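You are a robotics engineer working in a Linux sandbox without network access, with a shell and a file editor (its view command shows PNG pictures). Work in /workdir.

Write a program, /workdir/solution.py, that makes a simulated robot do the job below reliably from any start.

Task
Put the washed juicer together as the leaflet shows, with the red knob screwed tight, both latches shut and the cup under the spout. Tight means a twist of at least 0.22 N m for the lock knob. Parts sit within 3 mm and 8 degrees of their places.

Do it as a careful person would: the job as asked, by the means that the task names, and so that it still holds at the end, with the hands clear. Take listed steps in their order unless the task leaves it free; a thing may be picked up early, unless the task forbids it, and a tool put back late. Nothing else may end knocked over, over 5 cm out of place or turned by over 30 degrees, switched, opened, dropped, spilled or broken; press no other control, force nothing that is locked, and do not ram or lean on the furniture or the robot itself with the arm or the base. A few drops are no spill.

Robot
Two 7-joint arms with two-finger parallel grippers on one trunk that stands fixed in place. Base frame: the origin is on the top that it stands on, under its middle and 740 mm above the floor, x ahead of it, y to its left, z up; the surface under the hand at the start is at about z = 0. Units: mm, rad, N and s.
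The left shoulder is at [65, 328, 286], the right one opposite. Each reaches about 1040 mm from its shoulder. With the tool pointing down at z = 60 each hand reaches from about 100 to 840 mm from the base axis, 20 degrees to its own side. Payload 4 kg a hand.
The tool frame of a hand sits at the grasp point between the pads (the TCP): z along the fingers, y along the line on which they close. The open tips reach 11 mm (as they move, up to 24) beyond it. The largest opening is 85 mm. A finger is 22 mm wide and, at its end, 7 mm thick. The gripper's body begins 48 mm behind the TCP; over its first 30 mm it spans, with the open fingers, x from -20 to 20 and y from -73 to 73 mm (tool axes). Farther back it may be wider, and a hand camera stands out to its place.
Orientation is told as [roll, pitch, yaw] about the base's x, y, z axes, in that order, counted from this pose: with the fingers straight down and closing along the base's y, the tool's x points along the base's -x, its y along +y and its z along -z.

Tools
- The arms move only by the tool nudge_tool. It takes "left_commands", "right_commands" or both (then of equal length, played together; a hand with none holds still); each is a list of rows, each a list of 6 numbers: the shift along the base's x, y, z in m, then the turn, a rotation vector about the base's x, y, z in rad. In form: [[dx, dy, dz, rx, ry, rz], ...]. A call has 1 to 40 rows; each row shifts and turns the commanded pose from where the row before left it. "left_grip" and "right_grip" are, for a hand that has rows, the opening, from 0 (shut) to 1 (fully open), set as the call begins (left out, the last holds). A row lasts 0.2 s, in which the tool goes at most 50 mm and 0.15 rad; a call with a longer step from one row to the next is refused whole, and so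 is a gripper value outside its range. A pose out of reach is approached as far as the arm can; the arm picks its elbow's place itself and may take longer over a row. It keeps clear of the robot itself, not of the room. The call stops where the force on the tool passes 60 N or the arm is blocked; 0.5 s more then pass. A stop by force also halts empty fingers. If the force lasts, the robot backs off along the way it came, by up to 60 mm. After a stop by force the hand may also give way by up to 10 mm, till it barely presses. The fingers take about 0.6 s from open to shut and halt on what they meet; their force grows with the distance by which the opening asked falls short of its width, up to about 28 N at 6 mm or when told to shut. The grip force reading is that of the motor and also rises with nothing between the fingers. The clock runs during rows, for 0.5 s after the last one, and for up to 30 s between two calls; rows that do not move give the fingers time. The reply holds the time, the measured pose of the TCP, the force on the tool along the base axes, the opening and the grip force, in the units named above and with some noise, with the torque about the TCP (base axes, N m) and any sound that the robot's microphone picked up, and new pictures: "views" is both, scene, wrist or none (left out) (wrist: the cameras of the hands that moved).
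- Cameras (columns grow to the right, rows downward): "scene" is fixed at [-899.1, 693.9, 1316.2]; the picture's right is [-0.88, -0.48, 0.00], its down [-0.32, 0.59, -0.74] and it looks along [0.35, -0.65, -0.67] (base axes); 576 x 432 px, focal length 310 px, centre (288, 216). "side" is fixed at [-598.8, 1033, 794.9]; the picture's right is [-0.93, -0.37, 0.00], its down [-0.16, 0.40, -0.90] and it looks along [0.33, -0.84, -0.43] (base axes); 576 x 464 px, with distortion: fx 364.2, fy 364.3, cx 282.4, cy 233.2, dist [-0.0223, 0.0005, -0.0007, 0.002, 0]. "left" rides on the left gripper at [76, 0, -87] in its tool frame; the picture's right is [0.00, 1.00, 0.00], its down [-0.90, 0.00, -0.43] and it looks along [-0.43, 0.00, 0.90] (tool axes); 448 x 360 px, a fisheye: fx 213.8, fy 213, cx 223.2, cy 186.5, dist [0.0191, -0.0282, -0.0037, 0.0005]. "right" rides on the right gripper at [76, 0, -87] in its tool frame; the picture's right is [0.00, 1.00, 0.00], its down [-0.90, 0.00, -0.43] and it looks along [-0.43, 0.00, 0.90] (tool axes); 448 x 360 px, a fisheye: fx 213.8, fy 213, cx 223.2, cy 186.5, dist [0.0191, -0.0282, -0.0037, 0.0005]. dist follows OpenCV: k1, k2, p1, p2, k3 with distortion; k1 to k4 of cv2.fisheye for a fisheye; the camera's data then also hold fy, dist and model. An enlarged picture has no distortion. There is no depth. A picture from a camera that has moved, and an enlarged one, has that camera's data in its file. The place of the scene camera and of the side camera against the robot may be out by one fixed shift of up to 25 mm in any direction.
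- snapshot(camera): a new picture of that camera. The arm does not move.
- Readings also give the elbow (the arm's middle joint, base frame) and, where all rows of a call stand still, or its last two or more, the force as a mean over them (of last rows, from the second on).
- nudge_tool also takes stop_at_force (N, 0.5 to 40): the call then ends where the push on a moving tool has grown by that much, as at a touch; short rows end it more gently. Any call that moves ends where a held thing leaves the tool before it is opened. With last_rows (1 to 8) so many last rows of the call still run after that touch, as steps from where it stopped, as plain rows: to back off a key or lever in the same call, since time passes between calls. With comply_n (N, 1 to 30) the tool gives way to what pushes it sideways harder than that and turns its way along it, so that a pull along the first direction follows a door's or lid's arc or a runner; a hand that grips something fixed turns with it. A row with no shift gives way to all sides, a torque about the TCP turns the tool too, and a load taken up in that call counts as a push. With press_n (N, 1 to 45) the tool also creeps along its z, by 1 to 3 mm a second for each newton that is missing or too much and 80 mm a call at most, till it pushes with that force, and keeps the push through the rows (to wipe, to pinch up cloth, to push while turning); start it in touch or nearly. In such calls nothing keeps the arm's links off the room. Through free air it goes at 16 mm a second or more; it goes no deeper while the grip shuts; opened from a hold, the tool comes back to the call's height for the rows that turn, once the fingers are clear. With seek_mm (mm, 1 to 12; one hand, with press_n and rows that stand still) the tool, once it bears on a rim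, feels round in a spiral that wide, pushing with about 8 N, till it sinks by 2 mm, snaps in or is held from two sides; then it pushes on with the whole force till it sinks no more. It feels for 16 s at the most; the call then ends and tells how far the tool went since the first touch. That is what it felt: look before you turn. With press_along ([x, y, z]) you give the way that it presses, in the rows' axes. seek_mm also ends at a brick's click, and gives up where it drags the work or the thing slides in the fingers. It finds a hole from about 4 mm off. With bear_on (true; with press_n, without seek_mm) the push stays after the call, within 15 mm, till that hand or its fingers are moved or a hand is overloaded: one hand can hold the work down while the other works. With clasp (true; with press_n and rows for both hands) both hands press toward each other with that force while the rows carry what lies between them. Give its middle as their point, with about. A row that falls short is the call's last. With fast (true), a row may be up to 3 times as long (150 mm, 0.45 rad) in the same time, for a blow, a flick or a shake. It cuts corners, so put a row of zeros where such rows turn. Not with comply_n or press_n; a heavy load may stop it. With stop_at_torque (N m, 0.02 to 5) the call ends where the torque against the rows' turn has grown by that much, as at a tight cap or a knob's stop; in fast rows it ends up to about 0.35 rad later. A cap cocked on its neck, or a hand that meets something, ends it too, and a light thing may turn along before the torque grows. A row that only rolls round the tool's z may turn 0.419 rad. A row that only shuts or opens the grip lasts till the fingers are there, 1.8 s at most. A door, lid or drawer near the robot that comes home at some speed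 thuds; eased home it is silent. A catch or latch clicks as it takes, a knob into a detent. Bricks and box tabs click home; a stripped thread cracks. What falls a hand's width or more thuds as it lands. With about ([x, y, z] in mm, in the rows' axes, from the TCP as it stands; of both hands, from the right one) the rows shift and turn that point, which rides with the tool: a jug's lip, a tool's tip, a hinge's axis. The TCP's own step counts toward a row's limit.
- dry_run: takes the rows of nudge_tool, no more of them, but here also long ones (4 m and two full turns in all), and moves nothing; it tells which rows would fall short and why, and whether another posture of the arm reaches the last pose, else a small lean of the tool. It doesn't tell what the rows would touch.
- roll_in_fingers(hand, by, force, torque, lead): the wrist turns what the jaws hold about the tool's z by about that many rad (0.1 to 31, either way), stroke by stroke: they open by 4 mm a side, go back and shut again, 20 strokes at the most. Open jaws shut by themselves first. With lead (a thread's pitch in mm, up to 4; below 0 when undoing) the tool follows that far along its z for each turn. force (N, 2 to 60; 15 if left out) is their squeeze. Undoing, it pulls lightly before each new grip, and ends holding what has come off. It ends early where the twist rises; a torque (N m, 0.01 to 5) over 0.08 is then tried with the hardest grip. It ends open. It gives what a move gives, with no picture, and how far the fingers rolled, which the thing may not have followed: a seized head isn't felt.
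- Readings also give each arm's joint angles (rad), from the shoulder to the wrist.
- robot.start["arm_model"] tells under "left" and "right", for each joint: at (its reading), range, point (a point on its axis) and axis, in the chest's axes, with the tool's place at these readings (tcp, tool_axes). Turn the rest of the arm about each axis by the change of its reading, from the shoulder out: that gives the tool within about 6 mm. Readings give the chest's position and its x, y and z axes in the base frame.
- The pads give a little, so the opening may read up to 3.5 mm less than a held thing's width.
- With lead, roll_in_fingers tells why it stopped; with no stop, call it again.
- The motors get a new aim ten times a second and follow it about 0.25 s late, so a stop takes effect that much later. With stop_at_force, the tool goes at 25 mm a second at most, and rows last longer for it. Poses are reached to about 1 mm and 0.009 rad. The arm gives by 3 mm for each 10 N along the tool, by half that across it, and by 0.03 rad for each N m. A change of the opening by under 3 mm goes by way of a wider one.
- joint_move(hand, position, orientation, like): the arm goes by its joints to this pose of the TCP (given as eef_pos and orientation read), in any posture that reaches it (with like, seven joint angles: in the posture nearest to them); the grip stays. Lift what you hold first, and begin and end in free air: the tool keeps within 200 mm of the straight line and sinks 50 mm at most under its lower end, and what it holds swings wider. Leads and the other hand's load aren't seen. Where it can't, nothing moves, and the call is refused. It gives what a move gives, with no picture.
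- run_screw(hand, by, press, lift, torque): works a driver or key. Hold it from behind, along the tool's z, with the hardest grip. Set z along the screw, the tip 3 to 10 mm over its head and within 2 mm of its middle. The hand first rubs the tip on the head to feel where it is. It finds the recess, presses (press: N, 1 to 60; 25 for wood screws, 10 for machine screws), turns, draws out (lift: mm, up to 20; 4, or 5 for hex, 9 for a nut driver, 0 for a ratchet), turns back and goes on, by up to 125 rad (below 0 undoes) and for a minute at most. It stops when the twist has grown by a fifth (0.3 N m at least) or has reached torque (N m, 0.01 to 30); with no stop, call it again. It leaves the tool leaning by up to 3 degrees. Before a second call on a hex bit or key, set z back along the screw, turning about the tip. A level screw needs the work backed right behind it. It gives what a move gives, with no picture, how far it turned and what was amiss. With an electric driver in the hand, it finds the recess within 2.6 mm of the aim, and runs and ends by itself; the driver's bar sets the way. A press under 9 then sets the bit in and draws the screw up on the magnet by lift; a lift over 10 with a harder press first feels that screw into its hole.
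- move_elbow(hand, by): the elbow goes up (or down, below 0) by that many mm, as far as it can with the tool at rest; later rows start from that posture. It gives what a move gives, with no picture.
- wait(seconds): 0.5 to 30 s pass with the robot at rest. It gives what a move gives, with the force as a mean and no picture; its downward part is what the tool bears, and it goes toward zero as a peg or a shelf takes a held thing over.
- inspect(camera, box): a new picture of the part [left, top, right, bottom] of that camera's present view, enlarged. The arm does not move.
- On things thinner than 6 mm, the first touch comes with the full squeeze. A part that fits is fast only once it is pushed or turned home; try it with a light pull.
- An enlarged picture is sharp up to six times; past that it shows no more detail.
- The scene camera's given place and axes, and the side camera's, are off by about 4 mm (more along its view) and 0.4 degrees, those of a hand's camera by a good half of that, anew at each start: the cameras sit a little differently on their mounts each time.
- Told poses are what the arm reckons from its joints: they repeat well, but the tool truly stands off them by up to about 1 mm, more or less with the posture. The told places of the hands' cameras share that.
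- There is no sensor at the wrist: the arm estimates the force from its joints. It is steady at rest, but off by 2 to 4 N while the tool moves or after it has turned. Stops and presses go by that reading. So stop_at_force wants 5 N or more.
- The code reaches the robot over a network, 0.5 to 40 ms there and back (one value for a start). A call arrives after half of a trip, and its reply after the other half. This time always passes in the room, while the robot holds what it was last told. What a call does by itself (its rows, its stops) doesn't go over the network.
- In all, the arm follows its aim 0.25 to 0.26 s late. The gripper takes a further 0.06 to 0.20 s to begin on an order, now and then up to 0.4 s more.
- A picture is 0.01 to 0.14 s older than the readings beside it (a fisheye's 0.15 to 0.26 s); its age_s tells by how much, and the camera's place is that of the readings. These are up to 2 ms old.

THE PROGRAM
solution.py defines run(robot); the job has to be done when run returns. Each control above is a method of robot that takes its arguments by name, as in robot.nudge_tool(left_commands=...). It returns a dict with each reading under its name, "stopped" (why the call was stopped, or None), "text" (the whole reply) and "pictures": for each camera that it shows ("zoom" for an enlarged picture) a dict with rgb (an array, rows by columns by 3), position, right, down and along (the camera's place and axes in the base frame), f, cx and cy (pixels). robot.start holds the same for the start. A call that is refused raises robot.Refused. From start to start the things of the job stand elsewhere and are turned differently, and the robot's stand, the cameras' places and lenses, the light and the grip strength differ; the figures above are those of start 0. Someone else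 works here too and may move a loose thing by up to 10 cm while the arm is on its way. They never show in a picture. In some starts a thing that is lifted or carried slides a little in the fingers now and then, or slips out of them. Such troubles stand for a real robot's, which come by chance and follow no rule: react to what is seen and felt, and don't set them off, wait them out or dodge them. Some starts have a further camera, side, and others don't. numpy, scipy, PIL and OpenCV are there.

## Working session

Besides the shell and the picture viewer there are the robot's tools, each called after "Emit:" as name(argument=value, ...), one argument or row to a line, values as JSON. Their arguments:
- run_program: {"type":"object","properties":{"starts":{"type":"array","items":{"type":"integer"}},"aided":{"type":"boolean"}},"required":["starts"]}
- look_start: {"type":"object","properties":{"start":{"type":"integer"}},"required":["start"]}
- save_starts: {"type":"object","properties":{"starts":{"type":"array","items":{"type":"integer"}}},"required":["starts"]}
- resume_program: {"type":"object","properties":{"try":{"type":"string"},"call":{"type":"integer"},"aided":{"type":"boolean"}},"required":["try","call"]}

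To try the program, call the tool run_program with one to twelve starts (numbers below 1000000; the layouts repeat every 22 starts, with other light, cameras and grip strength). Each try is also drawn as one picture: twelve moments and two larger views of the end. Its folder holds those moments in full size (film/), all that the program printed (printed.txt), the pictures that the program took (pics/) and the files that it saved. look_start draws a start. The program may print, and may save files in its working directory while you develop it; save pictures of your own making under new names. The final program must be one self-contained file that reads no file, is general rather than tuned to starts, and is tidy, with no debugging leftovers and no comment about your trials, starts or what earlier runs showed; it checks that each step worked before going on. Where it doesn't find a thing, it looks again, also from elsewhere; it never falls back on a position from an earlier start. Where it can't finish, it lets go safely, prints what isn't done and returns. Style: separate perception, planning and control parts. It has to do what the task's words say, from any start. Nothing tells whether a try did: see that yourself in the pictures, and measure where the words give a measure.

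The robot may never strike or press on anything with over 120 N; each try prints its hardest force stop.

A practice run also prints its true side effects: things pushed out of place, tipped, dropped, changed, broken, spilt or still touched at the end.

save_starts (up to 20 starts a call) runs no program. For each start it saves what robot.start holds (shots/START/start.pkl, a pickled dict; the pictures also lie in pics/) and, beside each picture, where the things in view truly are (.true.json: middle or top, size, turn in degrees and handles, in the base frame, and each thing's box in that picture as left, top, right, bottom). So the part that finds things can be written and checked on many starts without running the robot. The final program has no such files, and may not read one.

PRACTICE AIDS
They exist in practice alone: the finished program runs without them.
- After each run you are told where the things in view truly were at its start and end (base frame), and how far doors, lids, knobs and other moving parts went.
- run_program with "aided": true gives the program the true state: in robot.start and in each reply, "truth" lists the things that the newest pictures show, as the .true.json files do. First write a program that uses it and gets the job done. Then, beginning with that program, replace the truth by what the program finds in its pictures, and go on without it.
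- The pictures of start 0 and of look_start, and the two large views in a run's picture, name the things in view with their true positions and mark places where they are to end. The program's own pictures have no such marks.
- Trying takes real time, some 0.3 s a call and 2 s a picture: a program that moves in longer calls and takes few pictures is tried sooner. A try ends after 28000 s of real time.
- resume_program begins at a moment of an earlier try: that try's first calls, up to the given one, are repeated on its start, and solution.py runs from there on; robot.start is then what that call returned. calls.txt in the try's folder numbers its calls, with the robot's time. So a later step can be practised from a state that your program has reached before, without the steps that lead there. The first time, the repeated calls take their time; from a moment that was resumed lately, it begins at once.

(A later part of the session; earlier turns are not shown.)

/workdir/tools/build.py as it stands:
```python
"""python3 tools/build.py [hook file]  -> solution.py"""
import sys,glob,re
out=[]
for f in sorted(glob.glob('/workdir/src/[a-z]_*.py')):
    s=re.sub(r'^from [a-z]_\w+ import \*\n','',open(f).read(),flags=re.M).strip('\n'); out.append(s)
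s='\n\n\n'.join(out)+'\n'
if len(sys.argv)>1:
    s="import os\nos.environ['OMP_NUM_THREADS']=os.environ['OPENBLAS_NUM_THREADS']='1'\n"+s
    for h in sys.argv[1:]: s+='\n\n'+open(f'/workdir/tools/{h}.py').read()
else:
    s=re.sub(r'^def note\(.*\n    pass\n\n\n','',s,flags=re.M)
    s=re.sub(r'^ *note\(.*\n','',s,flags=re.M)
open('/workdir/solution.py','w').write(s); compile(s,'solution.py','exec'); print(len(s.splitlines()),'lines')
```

```bash
cd /workdir; cat src/g_control.py src/h_arms.py src/i_looking.py
```

```text
from f_planning import *

# ======================================================================================
# Control, part 1: one hand
# ======================================================================================

ROWS_PER_CALL = 40
STILL = [0.0] * 6
LEAST_HOLD = 3.0
Load = collections.namedtuple("Load", "part pose grasp")


class Mishap(Exception):
    """Something did not go as planned; another try may work."""


class Stopped(Mishap):
    """A hand met something on its way."""

    def __init__(self, hand):
        super().__init__(f"the {hand.name} hand met something")


class Lost(Exception):
    """The job cannot be finished."""


def rows_along(poses, step, spin):
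    """Rows through the poses, of up to `step` mm and `spin` rad each, that start and end gently."""
    marks = np.cumsum([0] + [max(distance / step, angle / spin, 1e-9) for distance, angle in map(gap, poses, poses[1:])])
    shares = np.ones(1) if marks[-1] <= 1 else np.r_[0.5, np.ones(math.ceil(marks[-1]) - 1), 0.5]
    places = np.interp(np.cumsum(shares) / shares.sum() * marks[-1], marks, np.arange(len(poses)))
    index = np.minimum(places.astype(int), len(poses) - 2)
    stops = [poses[0]] + [between(poses[k], poses[k + 1], place - k) for k, place in zip(index, places)]
    return [[*map(float, (b[:3, 3] - a[:3, 3]) / 1000), *map(float, rotvec(b[:3, :3] @ a[:3, :3].T))]
            for a, b in zip(stops, stops[1:])]


class Hand:
    """One arm with its gripper and its camera."""

    def __init__(self, robot, name):
        self.robot, self.name = robot, name
        self.load = None
        self.mount, self.calibrated = np.eye(4), False
        self.read(robot.start)
        self.lens = robot.start["pictures"][name]
        self.camera = inverse(self.tool) @ camera_pose(self.lens)

    def read(self, reply):
        own = {key[len(self.name) + 1:]: value for key, value in reply.items() if key.startswith(self.name + "_")}
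        self.tool = frame(own["eef_pos"], Rotation.from_euler("xyz", own["orientation"]).as_matrix() @ TOOL_DOWN)
        self.posture, self.elbow = np.array(own["joint angles"]), np.array(own["elbow"])
        self.width, self.grip_force, self.force = own["width"], own["grip_force"], np.array(own["contact_force"])
        self.stopped, self.heard = reply.get("stopped") or "", str(reply.get("heard") or "")
        if self.load is not None and ("left the tool" in self.stopped or self.width < self.load.grasp.width / 3):
            part, self.load = self.load.part, None
            raise Mishap(f"the {part.name} slipped out of the fingers")

    def nudge(self, rows, opening=None, **options):
        if opening is not None:
            options[f"{self.name}_grip"] = float(np.clip(opening / FULL_OPENING, 0, 1))
        self.read(self.robot.nudge_tool(**{f"{self.name}_commands": rows}, **options))

    def grip(self, opening):
        self.nudge([STILL], opening)

    def clasp(self, width, squeeze):
        """Shuts the fingers by `squeeze` past the width of a thing, and by a little more if that gives no hold."""
        self.grip(width - squeeze)
        if self.grip_force < LEAST_HOLD:
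            self.grip(width - squeeze - 3.1)

    def ease_off(self, width):
        """Takes the squeeze off by steps, so that a thing that hangs loosely is not set swinging."""
        for opening in (width - 2.7, width + 0.5):
            self.grip(opening)

    def wait(self, seconds):
        self.read(self.robot.wait(seconds=seconds))

    def follow(self, poses, step=42.0, spin=0.135, opening=None, **options):
        """Runs through the poses; tells whether nothing stopped the hand."""
        rows = rows_along([self.tool, *poses], step, spin)
        for k in range(0, len(rows), ROWS_PER_CALL):
            self.nudge(rows[k:k + ROWS_PER_CALL], None if k else opening, **options)
            if self.stopped:
                return False
        return True

    def go(self, pose, step=25.0, within=0.45, **options):
        """Moves straight to the pose and corrects what is left over."""
        for _ in range(3):
            distance, angle = gap(self.tool, pose)
            if distance < within and angle < within / 60:
                break
            if not self.follow([pose], step, 0.11, **options):
                raise Stopped(self)
        if gap(self.tool, pose)[0] > 4:
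            raise Mishap(f"the {self.name} hand falls short of its aim")

    def swing(self, pose, posture):
        """Moves by the joints; tells whether the robot found a way."""
        orientation = Rotation.from_matrix(pose[:3, :3] @ TOOL_DOWN).as_euler("xyz")
        try:
            self.read(self.robot.joint_move(hand=self.name, position=pose[:3, 3].tolist(),
                                            orientation=orientation.tolist(), like=posture.tolist()))
        except self.robot.Refused:
            return False
        if self.stopped:
            raise Stopped(self)
        return True

    def press(self, direction, force, rows=5, **options):
        self.nudge([STILL] * rows, press_n=force, press_along=unit(direction).tolist(), **options)

    def roll(self, by, torque, lead):
        """Turns what is between the fingers, stroke by stroke; tells by how much."""
        reply = self.robot.roll_in_fingers(hand=self.name, by=by, force=15, torque=torque, lead=lead)
        self.read(reply)
        return abs(reply["fingers rolled"])

    def holding_at(self, pose):
        """The tool's pose that puts its load at `pose`."""
        return pose @ inverse(self.load.pose)

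    def picture(self, middle, half):
        """An enlarged view of the square about `middle`, both given as tangents from the camera's axis."""
        along = np.linspace(-half, half, 9)
        sides = middle + np.array([[(-half, t) for t in along], [(t, -half) for t in along],
                                   [(half, t) for t in along], [(t, half) for t in along]])
        off_axis = np.arctan(np.linalg.norm(sides, axis=-1, keepdims=True))
        bent = off_axis * np.polyval([*self.lens["dist"][::-1], 1], off_axis ** 2)
        pixels = unit(sides) * bent * (self.lens["f"], self.lens["fy"]) + (self.lens["cx"], self.lens["cy"])
        size = np.array(self.lens["rgb"].shape[1::-1])
        low = np.clip((pixels[0, :, 0].max(), pixels[1, :, 1].max()), 4, size - 28)
        high = np.clip((pixels[2, :, 0].min(), pixels[3, :, 1].min()), low + 24, size - 4)
        reply = self.robot.inspect(camera=self.name, box=np.r_[low, high].round().astype(int).tolist())
        fingers = hand_shape(round(min(self.width, FULL_OPENING)), 8, 0.8).solid(self.tool)
        return View(reply["pictures"]["zoom"], self.mount, fingers)

    def look(self, points, margin):
        """An enlarged view of the points and of all within `margin` of them."""
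        local = apply(inverse(self.tool @ self.camera @ self.mount), np.reshape(points, (-1, 3)))
        local = (local[:, None] + margin * np.vstack([np.eye(3), -np.eye(3)])).reshape(-1, 3)
        tangents = np.clip(local[:, :2] / np.maximum(local[:, 2:], 20), (-1.3, -1.15), (1.3, 0.9))
        return self.picture((tangents.min(0) + tangents.max(0)) / 2, max(np.ptp(tangents, axis=0).max() / 2, 0.1))
from g_control import *

# ======================================================================================
# Control, part 2: moving both arms about
# ======================================================================================

BERTHS = (20, 12, 6)


def note(*words):
    pass


class Arms:
    """Both hands. One works at a time, while the other waits aside."""

    def __init__(self, robot):
        self.hands = {name: Hand(robot, name) for name in HANDS}
        self.scene = Scene({name: Arm(robot.start, name) for name in HANDS})
        self.scene.idle = {name: self.balls(hand) for name, hand in self.hands.items()}

    @property
    def busy(self):
        return self.hands.get(self.scene.busy)

    def balls(self, hand):
        return self.scene.arms[hand.name].balls(hand.tool, hand.elbow)

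    def use(self, name):
        """Gives the table over to one hand."""
        if self.scene.busy not in (None, name):
            self.park(self.busy)
        self.scene.busy = name
        return self.hands[name]

    def park(self, hand):
        rest = self.scene.rest_pose(hand.name)
        if gap(hand.tool, rest)[0] > 5:
            self.travel(hand, rest)
        self.scene.idle[hand.name] = self.scene.rest_balls(hand.name)

    def hold_still(self, hand):
        """Leaves a hand where it is, with its load, for the other to work round; gives that other hand."""
        shape = hand_shape(round(hand.width))
        self.scene.things["still hand"] = (shape if hand.load is None else shape + hand.load.part.shape.moved(hand.load.pose), hand.tool)
        self.scene.idle[hand.name] = self.balls(hand)
        self.scene.busy = other_hand(hand.name)
        return self.busy

    def leave_alone(self, hand):
        """Parks a hand that has been working at the other one, which then has the table to itself."""
        staying = self.hands[other_hand(hand.name)]
        try:
            self.park(self.hold_still(staying))
        finally:
            self.scene.idle[hand.name] = self.balls(hand)
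            self.scene.busy = staying.name
            del self.scene.things["still hand"]

    def travel(self, hand, goal, opening=None, onward=()):
        """Takes the hand, with what it holds, through free air to the goal, from where it is to go `onward`."""
        last_posture = self.scene.posture_before(hand.name, [goal, *onward])
        if last_posture is None:
            raise Mishap(f"the {hand.name} hand cannot reach its goal")
        load = None if hand.load is None else apply(hand.load.pose, hand.load.part.shape.skin(8.0))
        for berth in BERTHS:
            transit = Transit(self.scene, hand.name, hand.tool, goal, hand.width, load, berth)
            way = transit.way(hand.posture, last_posture)
            if way:
                break
        else:
            self.swing_over(hand, goal, last_posture)
        note("berth", berth) if berth < 20 else None
        self.advance(hand, transit, way or [])
        if opening is not None and abs(opening - hand.width) > 1.5:
            hand.grip(opening)
        hand.go(goal, within=2.0)

    def advance(self, hand, transit, way):
        """Goes along the way by the joints as far as they can run straight, else by rows.

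        Where the robot refuses a joint move, it might make the next by a detour; so the rest goes by rows.
        """
        while way:
            count = next((k for k in range(len(way), 0, -1) if transit.runs_straight((hand.tool, hand.posture), way[k - 1])), 0)
            if not count or not hand.swing(*way[count - 1]):
                count = len(way) if count else 3
                note("by rows", count)
                if not hand.follow([tool for tool, _ in way[:count]], 32, 0.11):
                    raise Stopped(hand)
            way = way[count:]

    def unwind(self, hand, angle):
        """Rolls the tool in place till the last joint is about back at `angle`, which also brings the elbow back."""
        roll = self.scene.arms[hand.name].signs[6] * (angle - hand.posture[6])
        if abs(roll) > 0.5:
            hand.follow([hand.tool @ turn(z=share * roll) for share in (0.35, 0.7, 1)])

    def swing_over(self, hand, goal, posture):
        """Goes high above everything, where no lower way is found."""
        note("NO WAY; swinging")
        start, end = (shift(z=max(0, 360 - pose[2, 3])) @ pose for pose in (hand.tool, goal))
        hand.follow([start], 30)
        above = self.scene.posture_before(hand.name, [end, goal])
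        if not hand.swing(end, posture if above is None else above):
            raise Mishap(f"the {hand.name} hand finds no way")
        hand.follow([goal], 30)
from h_arms import *

# ======================================================================================
# Control, part 3: looking, which keeps the scene up to date
# ======================================================================================

LARGE_FIRST = ((BOWL,), (DISH, BASKET, COVER, DRAWER, COLLAR, CUP), (PUSHER, KNOB, COUPLING, TIP))
FACING_THE_ROBOT = np.radians(np.arange(-114, -65, 1.5))


class Lookout:
    def __init__(self, arms):
        self.arms, self.scene = arms, arms.scene
        self.mistaken = collections.defaultdict(list)
        self.upset, self.seen_close = set(), set()

    def past_arms(self, hand, view):
        """The view, with both arms and the hand's load counted as hiding what lies behind them."""
        balls = [self.arms.balls(each)[:11 if each is hand else None] for each in self.arms.hands.values()]
        view.blockers = np.concatenate([view.blockers, ball_triangles(np.concatenate(balls))])
        if hand.load is not None:
            view.blockers = np.concatenate([view.blockers, hand.load.part.shape.solid(hand.tool @ hand.load.pose)])
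        return view

    def look(self, hand, points, margin):
        return self.past_arms(hand, hand.look(points, margin))

    def scan(self, stations):
        """Views of the table from each of the stations that a hand can reach."""
        views = []
        for tool in stations:
            cost, name = min((self.scene.reach(name, tool)[0][0] + 2 * (name != self.scene.busy), name) for name in HANDS)
            if np.isfinite(cost) and self.scene.room([tool], FULL_OPENING)[0] > 20:
                hand = self.arms.use(name)
                self.arms.travel(hand, tool, FULL_OPENING)
                hand.nudge([STILL])
                views += [self.past_arms(hand, hand.picture((aside, -0.44), 0.56)) for aside in (0.5, -0.48)]
        return views

    def overview(self, views, without=()):
        eyes = np.array([view.eye[:2] for view in views])
        known = np.concatenate([shape.solid(pose) for shape, pose in self.scene.all_but(without)])
        return Overview(views, (-130, eyes[:, 1].min() - 330), (790, eyes[:, 1].max() + 330), known)

    def survey(self, near=None):
        """Finds the motor unit and all loose parts; after a mishap, it first looks only around `near`."""
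        scene, views = self.scene, []
        for stations in survey_rounds(near):
            fresh = self.scan(stations)
            views += fresh
            if fresh:
                self.seek_juicer(views)
                self.revisit(fresh, scene.loose())
                self.seek_parts(views, LIKELY - 0.03 if len(views) > 4 else SURE - 0.08)
            missing = [part.name for part in [MOTOR] + scene.loose() if scene.pose(part) is None]
            if not missing:
                if scene.table is None:
                    scene.mark_out_table()
                    scene.clutter = self.overview(views).clutter(scene.footprints())
                return
        raise Lost("not found: " + ", ".join(missing))

    def seek_juicer(self, views):
        """Searches for the motor unit, with what is built on it, unless the views leave it where it was."""
        scene, whole, pose = self.scene, MOTOR, self.scene.pose(MOTOR)
        if pose is not None:
            whole = Part(MOTOR.name, scene.assembly_shape())
            found = recognise(views, whole, upright(*pose[:2, 3], 0, yaw_of(pose)), scene.solids(pose[:3, 3], scene.assembly))
            note("revisit", MOTOR, found)
            if found.score > DOUBTFUL or found.points < 2 * whole.radius:
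                return
        found = search(self.overview(views, scene.assembly), whole, whole.rests[0], scene.all_but(scene.assembly), lambda _: 1.0)
        note("found", MOTOR, found)
        if found.pose is not None and pose is not None:
            scene.move(MOTOR, found.pose)
        elif found.pose is not None:
            scene.put(MOTOR, found.pose)
            for side in (1, -1):
                scene.put_latch(side, LATCH_OPEN)

    def seek_parts(self, views, least):
        """Searches the views for the parts that have no known place; a finding has to score over `least`."""
        scene = self.scene
        for group in LARGE_FIRST if scene.pose(MOTOR) is not None else ():
            missing = [part for part in group if part in scene.loose() and scene.pose(part) is None]
            overview = self.overview(views) if missing else None
            for part in missing:
                self.seek_part(overview, part, least)
            if BOWL in missing and scene.table is None:
                self.seek_leaflets(self.overview(views))

    def seek_part(self, overview, part, least):
        """Searches for one part; once the work has begun, it may also have fallen over."""
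        scene, findings = self.scene, []
        for rest in part.rests[:1 if scene.table is None else None]:
            if all(found.score < CERTAIN for found in findings):
                findings.append(search(overview, part, rest, scene.things.values(), functools.partial(self.plausible, part)))
                note("found", part, findings[-1], tilt_of(rest.pose))
        best = max(findings, key=lambda found: found.score + 0.04 * (found.pose is not None and is_upright(found.pose)))
        if best.pose is not None and best.score > least:
            scene.put(part, best.pose)
            scene.sweep(part)
        if scene.table is not None:
            self.upset.add(part)

    def plausible(self, part, pose):
        """A part is less likely far from the motor unit, on old clutter, and where a close look did not bear it out."""
        middle = apply(pose, part.middle)
        remote = np.clip((np.linalg.norm(middle - self.scene.pose(MOTOR)[:3, 3]) - 620) / 200, 0, 1)
        cluttered = (np.linalg.norm(self.scene.clutter[:, :2] - middle[:2], axis=1) < 0.7 * part.radius).sum() > 9
        mistakes = sum(gap(pose, other)[0] < 20 for other in self.mistaken[part])
        return (1 - 0.2 * remote) * 0.8 ** (cluttered and part in self.seen_close) * 0.85 ** mistakes

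    def doubt(self, part):
        """Gives up the belief in a part's place."""
        self.mistaken[part].append(self.scene.pose(part))
        self.scene.take(part)

    def seek_leaflets(self, overview):
        """Finds the leaflets that stand behind the work, to keep clear of them."""
        scene = self.scene
        for _ in range(3):
            found = search(overview, LEAFLET, LEAFLET.rests[0], scene.things.values(),
                           lambda pose: float(pose[0, 3] > scene.pose(MOTOR)[0, 3] + 140), FACING_THE_ROBOT)
            note("leaflet", found)
            if found.score < 0.64:
                return
            scene.things[f"leaflet {len(scene.things)}"] = (LEAFLET.shape, found.pose)

    def revisit(self, views, parts):
        """Measures again those of the parts that the views show, and forgets the places of those that are gone."""
        scene = self.scene
        for part in parts:
            pose = scene.pose(part)
            if pose is not None:
                found = recognise(views, part, pose, scene.solids(pose[:3, 3], [part.name]))
                note("revisit", part, found)
                if found.score > LIKELY:
                    scene.put(part, found.pose)
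                elif found.score < FAINT and found.points > 1.5 * part.radius:
                    scene.take(part)

    def calibrate(self, hand):
        """Finds how the camera truly sits on the hand, from views of one thing with the wrist turned."""
        scene = self.scene
        for part in [MOTOR] + sorted(scene.loose(), key=lambda part: -part.radius * bool(part.tint)):
            pose = scene.pose(part)
            whole = Part(part.name, scene.assembly_shape()) if part is MOTOR else part
            spot = apply(pose, (0, part.middle[1] / 2, 0))
            tools = np.array([frame((*spot[:2], max(whole.height + 90, 200)), rot(UP * a) @ TOOL_DOWN) for a in ALL_ROUND])
            cost, angles = scene.reach(hand.name, tools)
            cost[scene.clearance(tools, FULL_OPENING, scene.cloud(spot, 250, spacing=8.0)) < 15] = np.inf
            if np.isfinite(cost).sum() < 12:
                continue
            views, sign = [], math.copysign(1, hand.posture[6])
            for roll in (2.1 * sign, 0, -2.1 * sign):
                self.arms.travel(hand, tools[np.argmin(np.abs(angles[:, 6] - roll) + 1e3 * np.isinf(cost))], FULL_OPENING)
                hand.nudge([STILL])
                views += [self.look(hand, apply(pose, whole.box), 12), self.look(hand, apply(pose, UP * whole.height * 0.8), 75)]
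            others = scene.solids(spot, scene.assembly if part is MOTOR else [part.name])
            start = slid(pose, locate_resting(views[2], whole, pose, 15, others).pose)
            fitted = fit(views, whole.shape, start, (5, 5, 0.3, 0.002, 0.002, 0.05 * bool(part.period)), others,
                         (20, 14, 9, 5, 3, 2, 1.5), mount_loose=(3, 3, 3, 0.006, 0.006, 0.006))
            score = agreement(views, whole.shape, fitted, others)[0]
            note("calibrated", hand.name, part, Finding(fitted, score, 0), hand.mount[:3, 3], rotvec(hand.mount[:3, :3]) * 57.3)
            if score > LIKELY:
                scene.move(part, slid(pose, fitted))
                hand.calibrated = True
                return
            hand.mount[:] = np.eye(4)

    def look_round(self, hand, part):
        """Measures the neighbours of a part that the hand is about to take."""
        scene = self.scene
        near = [other for other in scene.loose()
                if other is not part and gap(scene.pose(other), scene.pose(part))[0] < 170 + other.radius]
        if near:
            self.revisit([self.past_arms(hand, hand.picture((0, -0.15), 0.95))], near)
        for other in near:
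            if scene.pose(other) is None:
                raise Mishap(f"the {other.name} is not where it was")

    def sight(self, hand, part, span):
        """Measures a loose part from close by; gives its pose as this camera sees it."""
        scene = self.scene
        pose = scene.pose(part)
        view, others = self.look(hand, apply(pose, part.box), span), scene.solids(pose[:3, 3], [part.name])
        starts = part.look_alikes(pose, part in self.upset)
        findings = [locate_resting(view, part, start, span, others) for start in starts]
        note("twins", [round(evidence(f)) for f in findings]) if len(findings) > 1 else None
        best = np.argmax([evidence(found) for found in findings])
        pose, found = starts[best], tinted(view, part, findings[best])
        note("sight", part, found)
        if found.score < DOUBTFUL:
            self.doubt(part)
            raise Mishap(f"the {part.name} is not where it was")
        self.seen_close.add(part)
        scene.put(part, slid(pose, keyed(view, part, found.pose, others)))
        return shift(z=found.pose[2, 3] - pose[2, 3]) @ scene.pose(part)

    def sight_assembly(self, hand, points, margin):
        """Measures the juicer as built so far, in a wide view and a close one of the points; gives these views."""
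        scene = self.scene
        motor = scene.pose(MOTOR)
        motor = upright(*motor[:2, 3], 0, yaw_of(motor))
        views = [self.look(hand, apply(motor, (10, -40, 100)), 150), self.look(hand, points, margin)]
        shape, others = scene.assembly_shape(), scene.solids(motor[:3, 3], scene.assembly)
        for span, swing in ((8, 0.04), (110, 0.5)):
            found = locate(views, shape, motor, span, swing, (4, 4, 0.35, 0.002, 0.002, 0.03), others)
            note("assembly", MOTOR, found)
            if found.score > DOUBTFUL:
                scene.move(MOTOR, found.pose)
                return views
        raise Mishap("the juicer is not where it was")

    def sight_seat(self, hand, part):
        """Measures the juicer, and then the mate of the part more closely."""
        scene, mate = self.scene, part.mate
        seat = scene.seats(part)[0]
        views = self.sight_assembly(hand, seat[:3, 3] + UP * min(part.height, part.mouth), min(part.radius + 25, 90))
        others = scene.solids(seat[:3, 3], [mate.name])
        pose = fit(views, mate.shape, scene.pose(mate), (0.8, 0.8, 0.3, 0.002, 0.002, 0.03), others, (3, 2, 1.5))
        note("mate", mate, Finding(pose, *agreement(views, mate.shape, pose, others)))
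        scene.move(mate, pose)

    def sight_load(self, hand):
        """Measures how the part sits in the fingers; tells whether it could be made out."""
        part, held, grasp = hand.load
        pose = hand.tool @ held
        found = locate_held(hand.look(apply(pose, part.box), 6), part, pose, hand.tool)
        note("load", part, found, "slid", (inverse(hand.tool) @ found.pose @ grasp.tool)[:3, 3], rotvec((inverse(hand.tool) @ found.pose @ grasp.tool)[:3, :3]) * 57.3, hand.width)
        if found.score > FAINT:
            hand.load = Load(part, inverse(hand.tool) @ found.pose, grasp)
        return found.score > FAINT

    def is_home(self, hand, part):
        """Measures a part that was let go at its seat, and tells whether it sits there."""
        scene = self.scene
        for margin in (10, 30):
            views = self.sight_assembly(hand, apply(scene.pose(part), part.box), margin)
            seat = scene.nearest_seat(part, scene.pose(part))
            found = locate_seated(views, part, seat, scene.solids(seat[:3, 3], [part.name]))
            distance, angle = gap(seat @ shift(*part.middle), found.pose @ shift(*part.middle))
            note("check", part, found, (inverse(seat) @ found.pose @ shift(*part.middle))[:3, 3] - part.middle, distance, angle)
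            if found.score > FAINT:
                home = distance < part.within[0] and angle < part.within[1]
                scene.put(part, seat if home else found.pose)
                return home
        scene.take(part)
        raise Mishap(f"the {part.name} is not at its seat")

    def tip_is_level(self, hand, limit):
        """Whether the spout tip is pushed on and stays within `limit` of level; it may be swinging, so it is watched."""
        seat = self.scene.seats(TIP)[0]
        others, rolls = self.scene.solids(seat[:3, 3], [TIP.name]), []
        for pause in (0.5, 0.56, 0.62, 0.53, 0.68, 0.59):
            hand.wait(pause)
            found = locate_hanging(self.look(hand, apply(seat, TIP.box), 8), seat, others)
            off = inverse(seat) @ found.pose
            rolls.append(rotvec(off[:3, :3])[0])
            note("roll", TIP, found, off[:3, 3], math.degrees(rolls[-1]))
            if np.abs(rolls).max() + np.ptp(rolls) / 2 > limit or off[0, 3] > 28 * limit:
                return False
        return True

    def is_shut(self, hand, side):
        """Whether the picture bears out that latch better shut than ajar."""
        scene = self.scene
        motor = scene.pose(MOTOR)
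        view, others = self.look(hand, apply(motor, (100 * side, -68, 135)), 60), scene.solids(motor[:3, 3], [f"latch {side}"])
        angles = np.linspace(0, LATCH_OPEN, 16)
        poses = [fit([view], LATCH, motor @ latch_pose(side, a), (0.6, 0.6, 0.4, 0, 0.01, 0), others, (4, 2)) for a in angles]
        scores = [agreement([view], LATCH, pose, others)[0] for pose in poses]
        note("latch scores", np.round(scores, 2))
        scene.put_latch(side, angles[np.argmax(scores)])
        return np.argmax(scores) <= 1
```

```bash
cd /workdir; cat src/j_job.py; cat tools/hooks.py tools/x1.py tools/x6.py
```

```text
from i_looking import *

# ======================================================================================
# Control, part 4: the job
# ======================================================================================

TRIES_PER_STEP = 12
TRIES_AT_SEAT = 4
DRAWER_OFFSETS = (0, 2.5, -2.5, 0)
TIP_ROLL_LIMITS = np.radians(np.linspace(4, 7.5, 10))
SCREWING_CALLS = 7
THREAD_PITCH = 1.25
TIGHTENING_TORQUE, LEAST_TORQUE = 0.32, 0.26


class Job:
    def __init__(self, robot):
        self.arms = Arms(robot)
        self.scene, self.lookout = self.arms.scene, Lookout(self.arms)
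        self.failed = collections.defaultdict(list)

    def ready(self, name):
        """The hand, with the table to itself and its camera's seat known."""
        hand = self.arms.use(name)
        if not hand.calibrated:
            self.lookout.calibrate(hand)
        return hand

    # ---- taking and leaving

    def take(self, part, pick):
        """Picks the part up; tells whether it stood as the plan had it."""
        scene, lookout = self.scene, self.lookout
        hand, grasp = self.ready(pick.hand), pick.grasp
        tool = scene.pose(part) @ grasp.tool
        self.arms.travel(hand, shift(*pick.lift) @ tool, pick.opening, [tool])
        lookout.look_round(hand, part)
        above, around = hand.tool, scene.cloud(tool[:3, 3], 300, part.name)
        for span in (14, 6):
            tool = lookout.sight(hand, part, span) @ grasp.tool
            way_in = np.array([shift(*share * pick.lift) @ tool for share in (0.4, 0.2, 0.1, 0)])
            if gap(hand.tool, tool)[1] > 0.35 or scene.clearance(way_in, pick.opening, around).min() < 0.5:
                hand.go(above, within=2.0)
                return False
            hand.go(way_in[0], within=1.2)
        self.seize(hand, part, grasp, tool)
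        hand.follow([shift(*pick.lift) @ tool], 18)
        self.check_load(hand)
        return True

    def check_load(self, hand):
        if not self.lookout.sight_load(hand):
            raise Mishap(f"the {hand.load.part.name} cannot be made out in the fingers")

    def seize(self, hand, part, grasp, tool):
        """Brings the open fingers round the part and shuts them."""
        hand.go(tool, 5, 0.8, stop_at_force=10)
        hand.clasp(grasp.width, part.squeeze)
        note("shut", hand.width, grasp.width, hand.grip_force)
        if not max(grasp.width - 5, 1.0) < hand.width < grasp.width + 3.5 or hand.grip_force < LEAST_HOLD:
            raise Mishap(f"the fingers missed the {part.name}")
        self.scene.take(part)
        hand.load = Load(part, inverse(grasp.tool), grasp)

    def let_go(self, hand, opening, far=False):
        if hand.load is not None:
            (part, held, grasp), hand.load = hand.load, None
            self.scene.put(part, hand.tool @ held)
            if part is TIP:
                hand.ease_off(grasp.width)
        hand.grip(opening)
        way = way_out(hand.tool, far)
        hand.follow(way[1:-2], 10)
        hand.follow(way[-1:], 25)

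    def carry(self, hand, place):
        """Takes the load to where its way into the place begins."""
        tools = [hand.holding_at(shift(*offset) @ place.target) for offset in (*place.lead, (0, 0, 0))]
        self.arms.travel(hand, tools[0], onward=tools[1:])

    def set_down(self, hand, place):
        part, _, grasp = hand.load
        self.carry(hand, place)
        doubt = 2 if self.lookout.sight_load(hand) else 25
        hand.follow([hand.holding_at(shift(z=8 + doubt) @ place.target)], 20)
        hand.follow([hand.holding_at(shift(z=1 - doubt) @ place.target)], 2, stop_at_force=7)
        self.let_go(hand, place.opening, not grasp.fits)
        self.scene.put(part, slid(place.target, self.scene.pose(part)))
        self.lookout.sight(hand, part, 8)

    def hand_over(self, giver, meeting):
        """Passes the load to the other hand in the air. Whatever happens, one hand ends parked and empty."""
        arms, scene, part = self.arms, self.scene, giver.load.part
        arms.travel(giver, giver.holding_at(meeting.pose))
        self.check_load(giver)
        tool = giver.tool @ giver.load.pose @ meeting.grasp.tool
        leaving, opening = arms.hold_still(giver), meeting.opening
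        try:
            arms.travel(leaving, tool @ shift(z=-HAND_OVER_RUN), opening, [tool])
            leaving.go(tool @ shift(z=-35), 12, 1.0, stop_at_force=10)
            self.seize(leaving, part, meeting.grasp, tool)
            leaving, opening = giver, meeting.release
        finally:
            leaving.load = None
            leaving.grip(opening)
            leaving.follow([leaving.tool @ shift(z=-HAND_OVER_RUN)], 15)
            arms.leave_alone(leaving)
        self.check_load(arms.busy)

    # ---- fitting

    def aim(self, hand, place):
        """Lines the load up above its seat; gives the seat."""
        part = hand.load.part
        for _ in range(3):
            self.check_load(hand)
            self.lookout.sight_seat(hand, part)
            seat = self.scene.nearest_seat(part, hand.tool @ hand.load.pose)
            above = hand.holding_at(shift(*place.lead[0]) @ seat)
            distance, angle = gap(hand.tool, above)
            note("aim", distance, angle)
            if distance < 4 and angle < 0.05:
                break
            hand.go(above, within=1.0)
        return seat

    def lead_in(self, hand, lead, seat):
        """Brings the load to just before its seat; tells whether it met nothing on the way."""
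        part, tool = hand.load.part, hand.holding_at(seat)
        try:
            if len(lead) > 1:
                hand.go(shift(*lead[0]) @ tool, within=1.0)
            hand.go(shift(*lead[1] if len(lead) > 1 else UP * (part.thread + part.mouth + 4)) @ tool, 5, stop_at_force=12)
        except Stopped:
            note("stopped on the lead", hand.tool[:3, 3] - tool[:3, 3], hand.force)
            return False
        return True

    def push_in(self, hand, lead, seat, feeling):
        """Presses the load into its seat, or onto the start of its thread; tells whether it went all the way."""
        part = hand.load.part
        tool = hand.holding_at(shift(z=part.thread) @ seat)
        if len(lead) > 1:
            inward = -unit(lead[1] * (1, 1, 0))
            hand.follow([shift(*(inward * 2 + UP * lead[1, 2])) @ tool], 3, stop_at_force=10)
        else:
            inward = -UP
            hand.follow([shift(z=-2 if part.push else -0.7) @ tool], 2, stop_at_force=9)
        note("in", part, Finding(hand.tool @ hand.load.pose, 0, 0), hand.tool[:3, 3] - tool[:3, 3], hand.force, hand.stopped, hand.heard)

        def short():
            return (tool[:3, 3] - hand.tool[:3, 3]) @ inward

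        if feeling and short() > 2.5:
            hand.press(inward, 9, seek_mm=4)
            note("sought", hand.tool[:3, 3] - tool[:3, 3], hand.force, hand.stopped, hand.heard)
        for _ in range(4 if part.push else 0):
            before = short()
            hand.press(inward, part.push)
            note("pressed", part, Finding(hand.tool @ hand.load.pose, 0, 0), hand.tool[:3, 3] - tool[:3, 3], hand.force, hand.stopped, hand.heard)
            if before - short() < 0.5 or short() < -3:
                break
        return short() < 4

    def fit_in(self, hand, place):
        """Puts the load into its seat, and takes it out for another try where it is not home."""
        part, _, grasp = hand.load
        self.carry(hand, place)
        for attempt in range(TRIES_AT_SEAT):
            seat = self.aim(hand, place) @ shift(DRAWER_OFFSETS[attempt] if part is DRAWER else 0)
            if self.lead_in(hand, place.lead, seat) and self.push_in(hand, place.lead, seat, attempt > 0):
                wrist = hand.posture[6]
                if part.thread:
                    self.screw(hand, seat)
                self.let_go(hand, place.opening)
                if self.lookout.is_home(hand, part) or (part is CUP and self.centre_cup(hand, grasp, place.opening)):
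                    self.scene.assembly.append(part.name)
                    return self.arms.unwind(hand, wrist)
                self.take_again(hand, part, grasp)
                if part.thread:
                    self.unscrew(hand)
            self.pull_out(hand, place.lead, seat)
        raise Mishap(f"the {part.name} does not go in")

    def take_again(self, hand, part, grasp):
        pose = self.scene.pose(part)
        tool = (slid(self.scene.nearest_seat(part, pose), pose) if part is TIP else pose) @ grasp.tool
        hand.go(shift(z=45) @ tool, within=1.0)
        self.seize(hand, part, grasp, tool)

    def centre_cup(self, hand, grasp, opening):
        """Shifts the cup, which nothing guides, from where it stands to its seat; tells whether it ends there."""
        for _ in range(TRIES_AT_SEAT):
            self.take_again(hand, CUP, grasp)
            tool = hand.holding_at(self.scene.nearest_seat(CUP, hand.tool @ hand.load.pose))
            hand.follow([shift(z=4) @ hand.tool], 3)
            hand.go(shift(z=4) @ tool)
            hand.follow([shift(z=-0.7) @ tool], 2, stop_at_force=9)
            self.let_go(hand, opening)
            if self.lookout.is_home(hand, CUP):
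                return True
        return False

    def pull_out(self, hand, lead, seat):
        """Takes the load back along as much of the lead as it has come."""
        tool = frame(hand.holding_at(seat)[:3, 3], hand.tool[:3, :3])
        behind = [offset for offset in lead[:0:-1] if tool[2, 3] + offset[2] > hand.tool[2, 3] - 5] + [lead[0]]
        if not hand.follow([shift(*offset) @ tool for offset in behind], 8):
            raise Mishap(f"the {hand.load.part.name} is stuck")

    def screw(self, hand, seat):
        part, hand.load = hand.load.part, None
        self.scene.put(part, seat)
        for call in range(SCREWING_CALLS):
            turned = hand.roll(31, TIGHTENING_TORQUE if call < SCREWING_CALLS - 2 else LEAST_TORQUE, THREAD_PITCH)
            note("rolled", turned, hand.stopped, hand.tool[:3, 3])
            if "twist" in hand.stopped and turned < 0.5:
                return
        raise Mishap(f"the {part.name} does not get tight")

    def unscrew(self, hand):
        for _ in range(SCREWING_CALLS):
            hand.roll(-31, 2 * TIGHTENING_TORQUE, -THREAD_PITCH)
            note("unrolled", hand.stopped, hand.tool[:3, 3], hand.width)
            if hand.width < hand.load.grasp.width + 2:
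                return
        raise Mishap(f"the {hand.load.part.name} does not come off")

    # ---- the steps

    def get_ready(self):
        for name in HANDS:
            self.arms.park(self.arms.use(name))
        self.lookout.survey()
        return True

    def assemble(self, part):
        """Takes one more move towards fitting the part; tells whether it is home."""
        move = plan_step(self.scene, part, self.failed[part])
        if move is None:
            self.scene.clutter = self.scene.clutter[:0]
            self.lookout.doubt(part)
            raise Mishap(f"there is no way to handle the {part.name}")
        pick, place, home, meeting = move
        note("plan", part.name, pick.hand, pick.opening, pick.lift, pick.grasp.tool[:3, 3], pick.grasp.tool[:3, 2], pick.grasp.width, place.lead, place.opening, home)
        try:
            if self.take(part, pick):
                if meeting is not None:
                    self.hand_over(self.arms.busy, meeting)
                (self.fit_in if home else self.set_down)(self.arms.busy, place)
        except Mishap:
            self.failed[part].append(pick.grasp)
            raise
        return part.name in self.scene.assembly

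    def level_tip(self):
        """Pinches the spout tip, which can roll on the spout, till it hangs level; tells whether it does."""
        scene, lookout = self.scene, self.lookout
        if TIP.name not in scene.assembly and not self.assemble(TIP):
            return False
        pick = plan_levelling(scene)
        if pick is None:
            raise Mishap("there is no way to reach the spout tip")
        hand, tool = self.ready(pick.hand), scene.seats(TIP)[0] @ pick.grasp.tool
        self.arms.travel(hand, shift(*pick.lift) @ tool, pick.opening, [tool])
        for limit in TIP_ROLL_LIMITS:
            if lookout.is_home(hand, TIP) and lookout.tip_is_level(hand, limit):
                return True
            seat = scene.seats(TIP)[0]
            tool = seat @ pick.grasp.tool
            hand.go(shift(*0.4 * pick.lift) @ tool, within=1.0)
            hand.go(tool, 5, 0.5, stop_at_force=10)
            hand.grip(0)
            hand.press(-seat[:3, 0], 9)
            note("pinched", hand.width, hand.force)
            hand.ease_off(pick.grasp.width)
            hand.grip(pick.opening)
            hand.follow([shift(*share * pick.lift) @ tool for share in (0.4, 1)], 12)
        return False

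    def shut_latch(self, side):
        """Pushes one latch home with the shut fingers; tells whether it took."""
        scene = self.scene
        plan = plan_latch(scene, side)
        if plan is None:
            raise Mishap("there is no way to reach the latch")
        hand, before = self.ready(plan[0]), scene.pose(MOTOR)
        self.arms.travel(hand, shift(z=60) @ before @ plan[1][0], 0, before @ plan[1][[0, -1]])
        self.lookout.sight_assembly(hand, apply(scene.pose(MOTOR), (0, 0, 180)), 70)
        tools = scene.pose(MOTOR) @ plan[1]
        hand.go(tools[0], 5, 1.0, stop_at_force=10)
        hand.follow(tools[1:], 3, stop_at_force=25)
        clicked = "click" in hand.heard
        note("latch", side, (inverse(tools[-1]) @ hand.tool)[:3, 3], hand.force, hand.stopped, hand.heard)
        hand.follow([shift(*12 * side * scene.pose(MOTOR)[:3, 0]) @ hand.tool], 6)
        hand.follow([shift(z=60) @ hand.tool], 25)
        shut = self.lookout.is_shut(hand, side) or clicked
        if shut:
            scene.put_latch(side, 0.0)
        return shut

    def steps(self):
        """The leaflet's steps, each as its name and a call that tells whether it is done."""
        steps = [(f"fit the {part.name}", functools.partial(self.assemble, part)) for part in PARTS]
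        latches = [(f"shut the latch {where}", functools.partial(self.shut_latch, side))
                   for side, where in ((1, "by the spout"), (-1, "opposite the spout"))]
        level = [("level the spout tip", self.level_tip)]
        after_tip, after_cover = PARTS.index(TIP) + 1, PARTS.index(COVER) + 1
        return ([("find the parts", self.get_ready)] + steps[:after_tip] + level + steps[after_tip:after_cover] + latches
                + steps[after_cover:] + level)

    # ---- the whole

    def free_hand(self):
        """Stands what the busy hand holds on the table, or opens it and backs off."""
        hand = self.arms.busy
        if hand.load is not None:
            part, held, grasp = hand.load
            place = plan_set_down(self.scene, hand.name, hand.tool[:3, 3], part, grasp._replace(tool=inverse(held)))
            if place is not None:
                return self.set_down(hand, place)
            hand.follow([shift(z=-hand.tool[2, 3]) @ hand.tool], 5, stop_at_force=7)
        self.let_go(hand, hand.width + 10)

    def achieve(self, step):
        """Tries a step till it is done, and takes stock after each mishap."""
        trouble = None
        for _ in range(TRIES_PER_STEP):
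            try:
                if trouble is not None:
                    self.free_hand()
                    self.lookout.survey(trouble)
                    trouble = None
                if step():
                    return
            except Mishap as mishap:
                note("MISHAP", mishap)
                print(f"Trying again: {mishap}.")
                trouble = self.arms.busy.tool[:3, 3]
        raise Lost("too many tries failed")

    def work(self):
        steps = self.steps()
        try:
            while steps:
                self.achieve(steps[0][1])
                del steps[0]
        except Lost as reason:
            note("GIVING UP", reason)
            print(f"Giving up, {reason}. Not done: {'; '.join(name for name, _ in steps)}.")
        self.withdraw()

    def withdraw(self):
        """Leaves the hands empty and clear of the work."""
        hand = self.arms.busy
        try:
            if hand.load is not None:
                self.free_hand()
            self.arms.park(hand)
        except Mishap as mishap:
            print(f"The {hand.name} hand could not withdraw: {mishap}.")


def run(robot):
    Job(robot).work()
# ---- dev hooks
import sys, time, pickle, json, glob, traceback, re, resource
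cv2.setNumThreads(1)
np.set_printoptions(precision=2, suppress=True, linewidth=200)
NAMES={'juicer motor unit':(MOTOR,(-28,36.5)),'juice bowl':(BOWL,(-18,40)),'pulp drawer':(DRAWER,(0,13)),'tasting cup':(CUP,(0,0)),'lock knob':(KNOB,(0,0)),'drive coupling':(COUPLING,(0,0)),'mesh basket':(BASKET,(0,0)),'food pusher':(PUSHER,(0,0)),'seal collar':(COLLAR,(0,0)),'feed dish':(DISH,(0,0)),'spout tip':(TIP,(0,0)),'juicer cover':(COVER,(0,40))}
TRUE_NAME={p.name:(n,o) for n,(p,o) in NAMES.items()}
class DEV: truth={}; log=None; calls=0; clock=0; n=0; job=None
class Proxy:
    def __init__(s,r):
        s._r=r; s.start=dict(r.start); s.Refused=r.Refused; s._see(r.start)
        if 'left' not in (s.start.get('pictures') or {}) or 'right' not in s.start['pictures']:
            s.start['pictures']={h:r.snapshot(camera=h)['pictures'][h] for h in HANDS}
            old=pickle.load(open(f'/workdir/shots/{start_number()%22}/start.pkl','rb'))
            for k in old:
                if k not in s.start: s.start[k]=old[k]; print('lacks',k)
    def _see(s,r):
        for t in r.get('truth',[]): DEV.truth[t['name']]=dict(t,call=DEV.calls)
        DEV.clock=r.get('clock',DEV.clock)
    def __getattr__(s,n):
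        def f(**k):
            a={x:(f'{len(v)}rows sum{np.round(np.sum(v,0)*[1e3,1e3,1e3,1,1,1],2).tolist()}' if x.endswith('commands') else np.round(v,2).tolist() if not isinstance(v,str) else v) for x,v in k.items()}
            try: r=getattr(s._r,n)(**k)
            except s.Refused as e:
                DEV.calls+=1; DEV.log.write(f'      . {DEV.calls} {n} {a} REFUSED {e}\n'); raise
            DEV.calls+=1; s._see(r)
            h=k.get('hand') or ('left' if 'left_commands' in k else 'right')
            extra={x:v for x,v in r.items() if x not in('text','pictures','truth','clock') and not x.startswith(('left_','right_','chest')) and v is not None}
            rd='' if h+'_eef_pos' not in r else f"p{np.array(r[h+'_eef_pos'])} F{np.array(r[h+'_contact_force'])} T{np.array(r[h+'_ft_torque'])} w{r[h+'_width']}/{r[h+'_grip_force']} q{np.array(r[h+'_joint angles'])}"
            if n=='inspect': extra=''
            DEV.log.write(f'      . {DEV.calls} t{DEV.clock} {n} {a} {rd} {extra}\n'); DEV.log.flush()
            return r
        return f
def true_err(part,pose):
    n,off=TRUE_NAME.get(part.name,(0,0)); t=DEV.truth.get(n)
    if t is None: return ''
    c=apply(pose,(-off[0],-off[1],t['size'][2]/2)); y=wrap(yaw_of(pose)-math.radians(t['yaw']),part.period) if part.period else 0
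    return f"err{c-t['centre']} yaw{math.degrees(y):.1f} tilt{math.degrees(tilt_of(pose)):.1f}/{t['tilt']} age{DEV.calls-t['call']}"
def note(*w):
    if w[0]=='revisit' and not w[2].points: return
    out=[]; part=None
    for x in w:
        if isinstance(x,Part): part=x; out.append(x.name)
        elif isinstance(x,Finding) and x.pose is None: out.append('-')
        elif isinstance(x,Finding): out.append(f"#{DEV.n} at{x.pose[:3,3]} s{x.score:.2f} n{x.points} {true_err(part,x.pose) if part else ''}")
        elif isinstance(x,float): out.append(f'{x:.3f}')
        else: out.append(str(x).replace('\n',' '))
    DEV.log.write(f'[{DEV.calls} t{DEV.clock:.0f} c{time.process_time():.0f}] '+' '.join(out)+'\n'); DEV.log.flush()
def overlay(v,shape,pose,others):
    im=v.rgb.copy(); t=Trace(v,shape,pose,others)
    if len(t):
        for p,s in zip(t.drawn(pose)[1],t.support(pose)): im[int(round(p[1])),int(round(p[0]))]=(0,255,255) if s>.5 else (255,0,255)
    return im
def pack(v): return dict(png=cv2.imencode('.png',v.rgb)[1],f=v.f,cx=v.centre[0],cy=v.centre[1],told=v.told,mount=v.mount.copy(),blockers=v.blockers.astype(np.float32))
_locate=locate
def locate(views,shape,pose,span,swing,loose,others=None,about=None,enough=SURE):
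    r=_locate(views,shape,pose,span,swing,loose,others,about,enough)
    if sys._getframe(2).f_code.co_name in('<listcomp>','recognise') or sys._getframe(1).f_code.co_name=='locate_held': return r
    return keep(r,views,shape,pose,others,span,swing,loose,about)
_held=locate_held
def locate_held(view,part,pose,tool): return keep(_held(view,part,pose,tool),[view],part.shape,pose,None,about=tool)
_seated=locate_seated
def locate_seated(views,part,seat,others): return keep(_seated(views,part,seat,others),views,part.shape,seat,others)
_scan=Lookout.scan
def scan(self,st):
    V=_scan(self,st); pickle.dump(dict(views=[pack(v) for v in V],truth=DEV.truth,things={n:p for n,(s,p) in self.scene.things.items()},assembly=self.scene.assembly),open(f'scan{DEV.calls:04d}.pkl','wb')); return V
Lookout.scan=scan
def keep(r,views,shape,pose,others,span=0,swing=0,loose=None,about=None):
    DEV.n+=1
    os.makedirs('fits',exist_ok=True)
    name=[p.name for p in PARTS+(MOTOR,) if p.shape is shape]
    pickle.dump(dict(views=[pack(v) for v in views],shape=name[0] if name else vars(shape),pose=pose,span=span,swing=swing,loose=loose,others=None if others is None else others.astype(np.float32),about=about,result=tuple(r),truth=DEV.truth,
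        caller=sys._getframe(1).f_code.co_name,things={n:p for n,(s,p) in DEV.job.scene.things.items()},tools={n:(h.tool,h.width) for n,h in DEV.job.arms.hands.items()}),open(f'fits/{DEV.n:03d}.pkl','wb'))
    for k,v in enumerate(views): cv2.imwrite(f'fits/{DEV.n:03d}{"abcdefgh"[k%8]}.png',overlay(v,shape,r.pose,others)[...,::-1])
    return r
def tpose(t,off=(0,0)): return upright(*t['centre'][:2],0,math.radians(t['yaw']))@shift(*off)
def saved_truth(s):
    T={}
    for f in glob.glob(f'/workdir/shots/{s}/pics/*.true.json'):
        for t in json.load(open(f))['things']: T[t['name']]=t
    return T
def start_number(): return int(os.getcwd().split('start')[-1].split('_')[0])
def report():
    T=DEV.truth
    if 'juicer motor unit' not in T: return
    DEV.log.write('TRUTH '+json.dumps(T)+'\n')
def dev_run(robot,body):
    DEV.log=open('log.txt','w'); robot=Proxy(robot); t0=time.time()
    try:
        DEV.job=job=Job(robot); body(job)
    except Exception as e:
        DEV.log.write(traceback.format_exc()); print('EXC',repr(e)[:150])
    try: report()
    except Exception as e: print('report',repr(e))
    print(f'clock {DEV.clock:.0f} real {time.time()-t0:.0f} cpu {time.process_time():.0f} mem {resource.getrusage(0).ru_maxrss>>10}')
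def run(robot): dev_run(robot,Job.work)
# practice only: lets chosen parts go on their first lift or carry
_s=start_number(); RNG=np.random.default_rng(_s)
TO_DROP={PARTS[(_s+k)%11]:('lift' if RNG.random()<.35 else 'way') for k in (0,4,7)}
def let_fall(hand,poses,step):
    part=hand.load.part; del TO_DROP[part]; at=(hand.tool@hand.load.pose)[:3,3]; hand.load=None
    hand.nudge(rows_along([hand.tool,*poses],step,.1)[:4],min(85,hand.width+(25 if part is not BASKET else 6))); hand.nudge([STILL]*6)
    hand.robot.snapshot(camera=hand.name); hand.robot.snapshot(camera='scene')
    t=DEV.truth[TRUE_NAME[part.name][0]]; note('DROP',part,'from',at,'to',t['centre'],'tilt',t['tilt'],'age',DEV.calls-t['call'])
    raise Mishap(f'the {part.name} was dropped')
_advance=Arms.advance
def advance(self,hand,transit,way):
    if hand.load is not None and hand.load.part in TO_DROP and len(way)>8:
        k=int(RNG.integers(1,len(way)-5)); _advance(self,hand,transit,way[:k]); let_fall(hand,[t for t,_ in way[k:]],28)
    _advance(self,hand,transit,way)
Arms.advance=advance
_seize=Job.seize
def seize(self,hand,part,grasp,tool):
    _seize(self,hand,part,grasp,tool)
    if TO_DROP.get(part)=='lift':
        hand.follow([shift(z=RNG.uniform(10,60))@hand.tool],18); let_fall(hand,[shift(z=55)@hand.tool],18)
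Job.seize=seize
def run(robot): dev_run(robot,Job.work)
```

```bash
cd /workdir; python3 tools/build.py hooks x1; cat tools/endst.py
```

```text
2757 lines
"""true end state against the seats: endst.py 'run glob' [v]"""
from common import *
import glob,json,collections
W=collections.defaultdict(list)
for d in sorted(glob.glob('/workdir/runs/'+sys.argv[1])):
    L=[l for l in open(d+'/log.txt') if l.startswith('TRUTH')]
    if not L: continue
    T=json.loads(L[-1][6:])
    if T['food pusher']['centre'][2]<190: print(d[-12:],'unfinished'); continue
    M=tpose(T['juicer motor unit'],NAMES['juicer motor unit'][1]); P={MOTOR:M}; bad=[]
    for p in PARTS:
        n=[k for k,v in NAMES.items() if v[0] is p][0]; t=T[n]; P[p]=P[p.mate]@p.seat
        c=apply(inverse(M),(upright(*t['centre'],math.radians(t['yaw']))@shift(*NAMES[n][1],-t['size'][2]/2))[:3,3])-apply(inverse(M),P[p][:3,3])
        ref=T['drive coupling']['yaw'] if p is BASKET else T['juicer motor unit']['yaw']
        y=math.degrees(wrap(math.radians(t['yaw']-ref),p.period)) if p.period else 0
        W[p.name].append([*c,np.linalg.norm(c),t['tilt'],y])
        if np.linalg.norm(c)>2.9 or t['tilt']>5 or abs(y)>5: bad.append(f"{p.name} {np.round(c,1)} t{t['tilt']} y{y:.0f}")
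    if len(sys.argv)>2: print(d[-12:],'tip',T['spout tip']['tilt'],[T[k]['now'] for k in T if 'latch' in k],bad)
np.set_printoptions(precision=1,suppress=True,linewidth=200)
for n,v in W.items(): v=np.array(v); print(f'{n:12}',len(v),'mean',v.mean(0),'min',v.min(0),'max',v.max(0))
```

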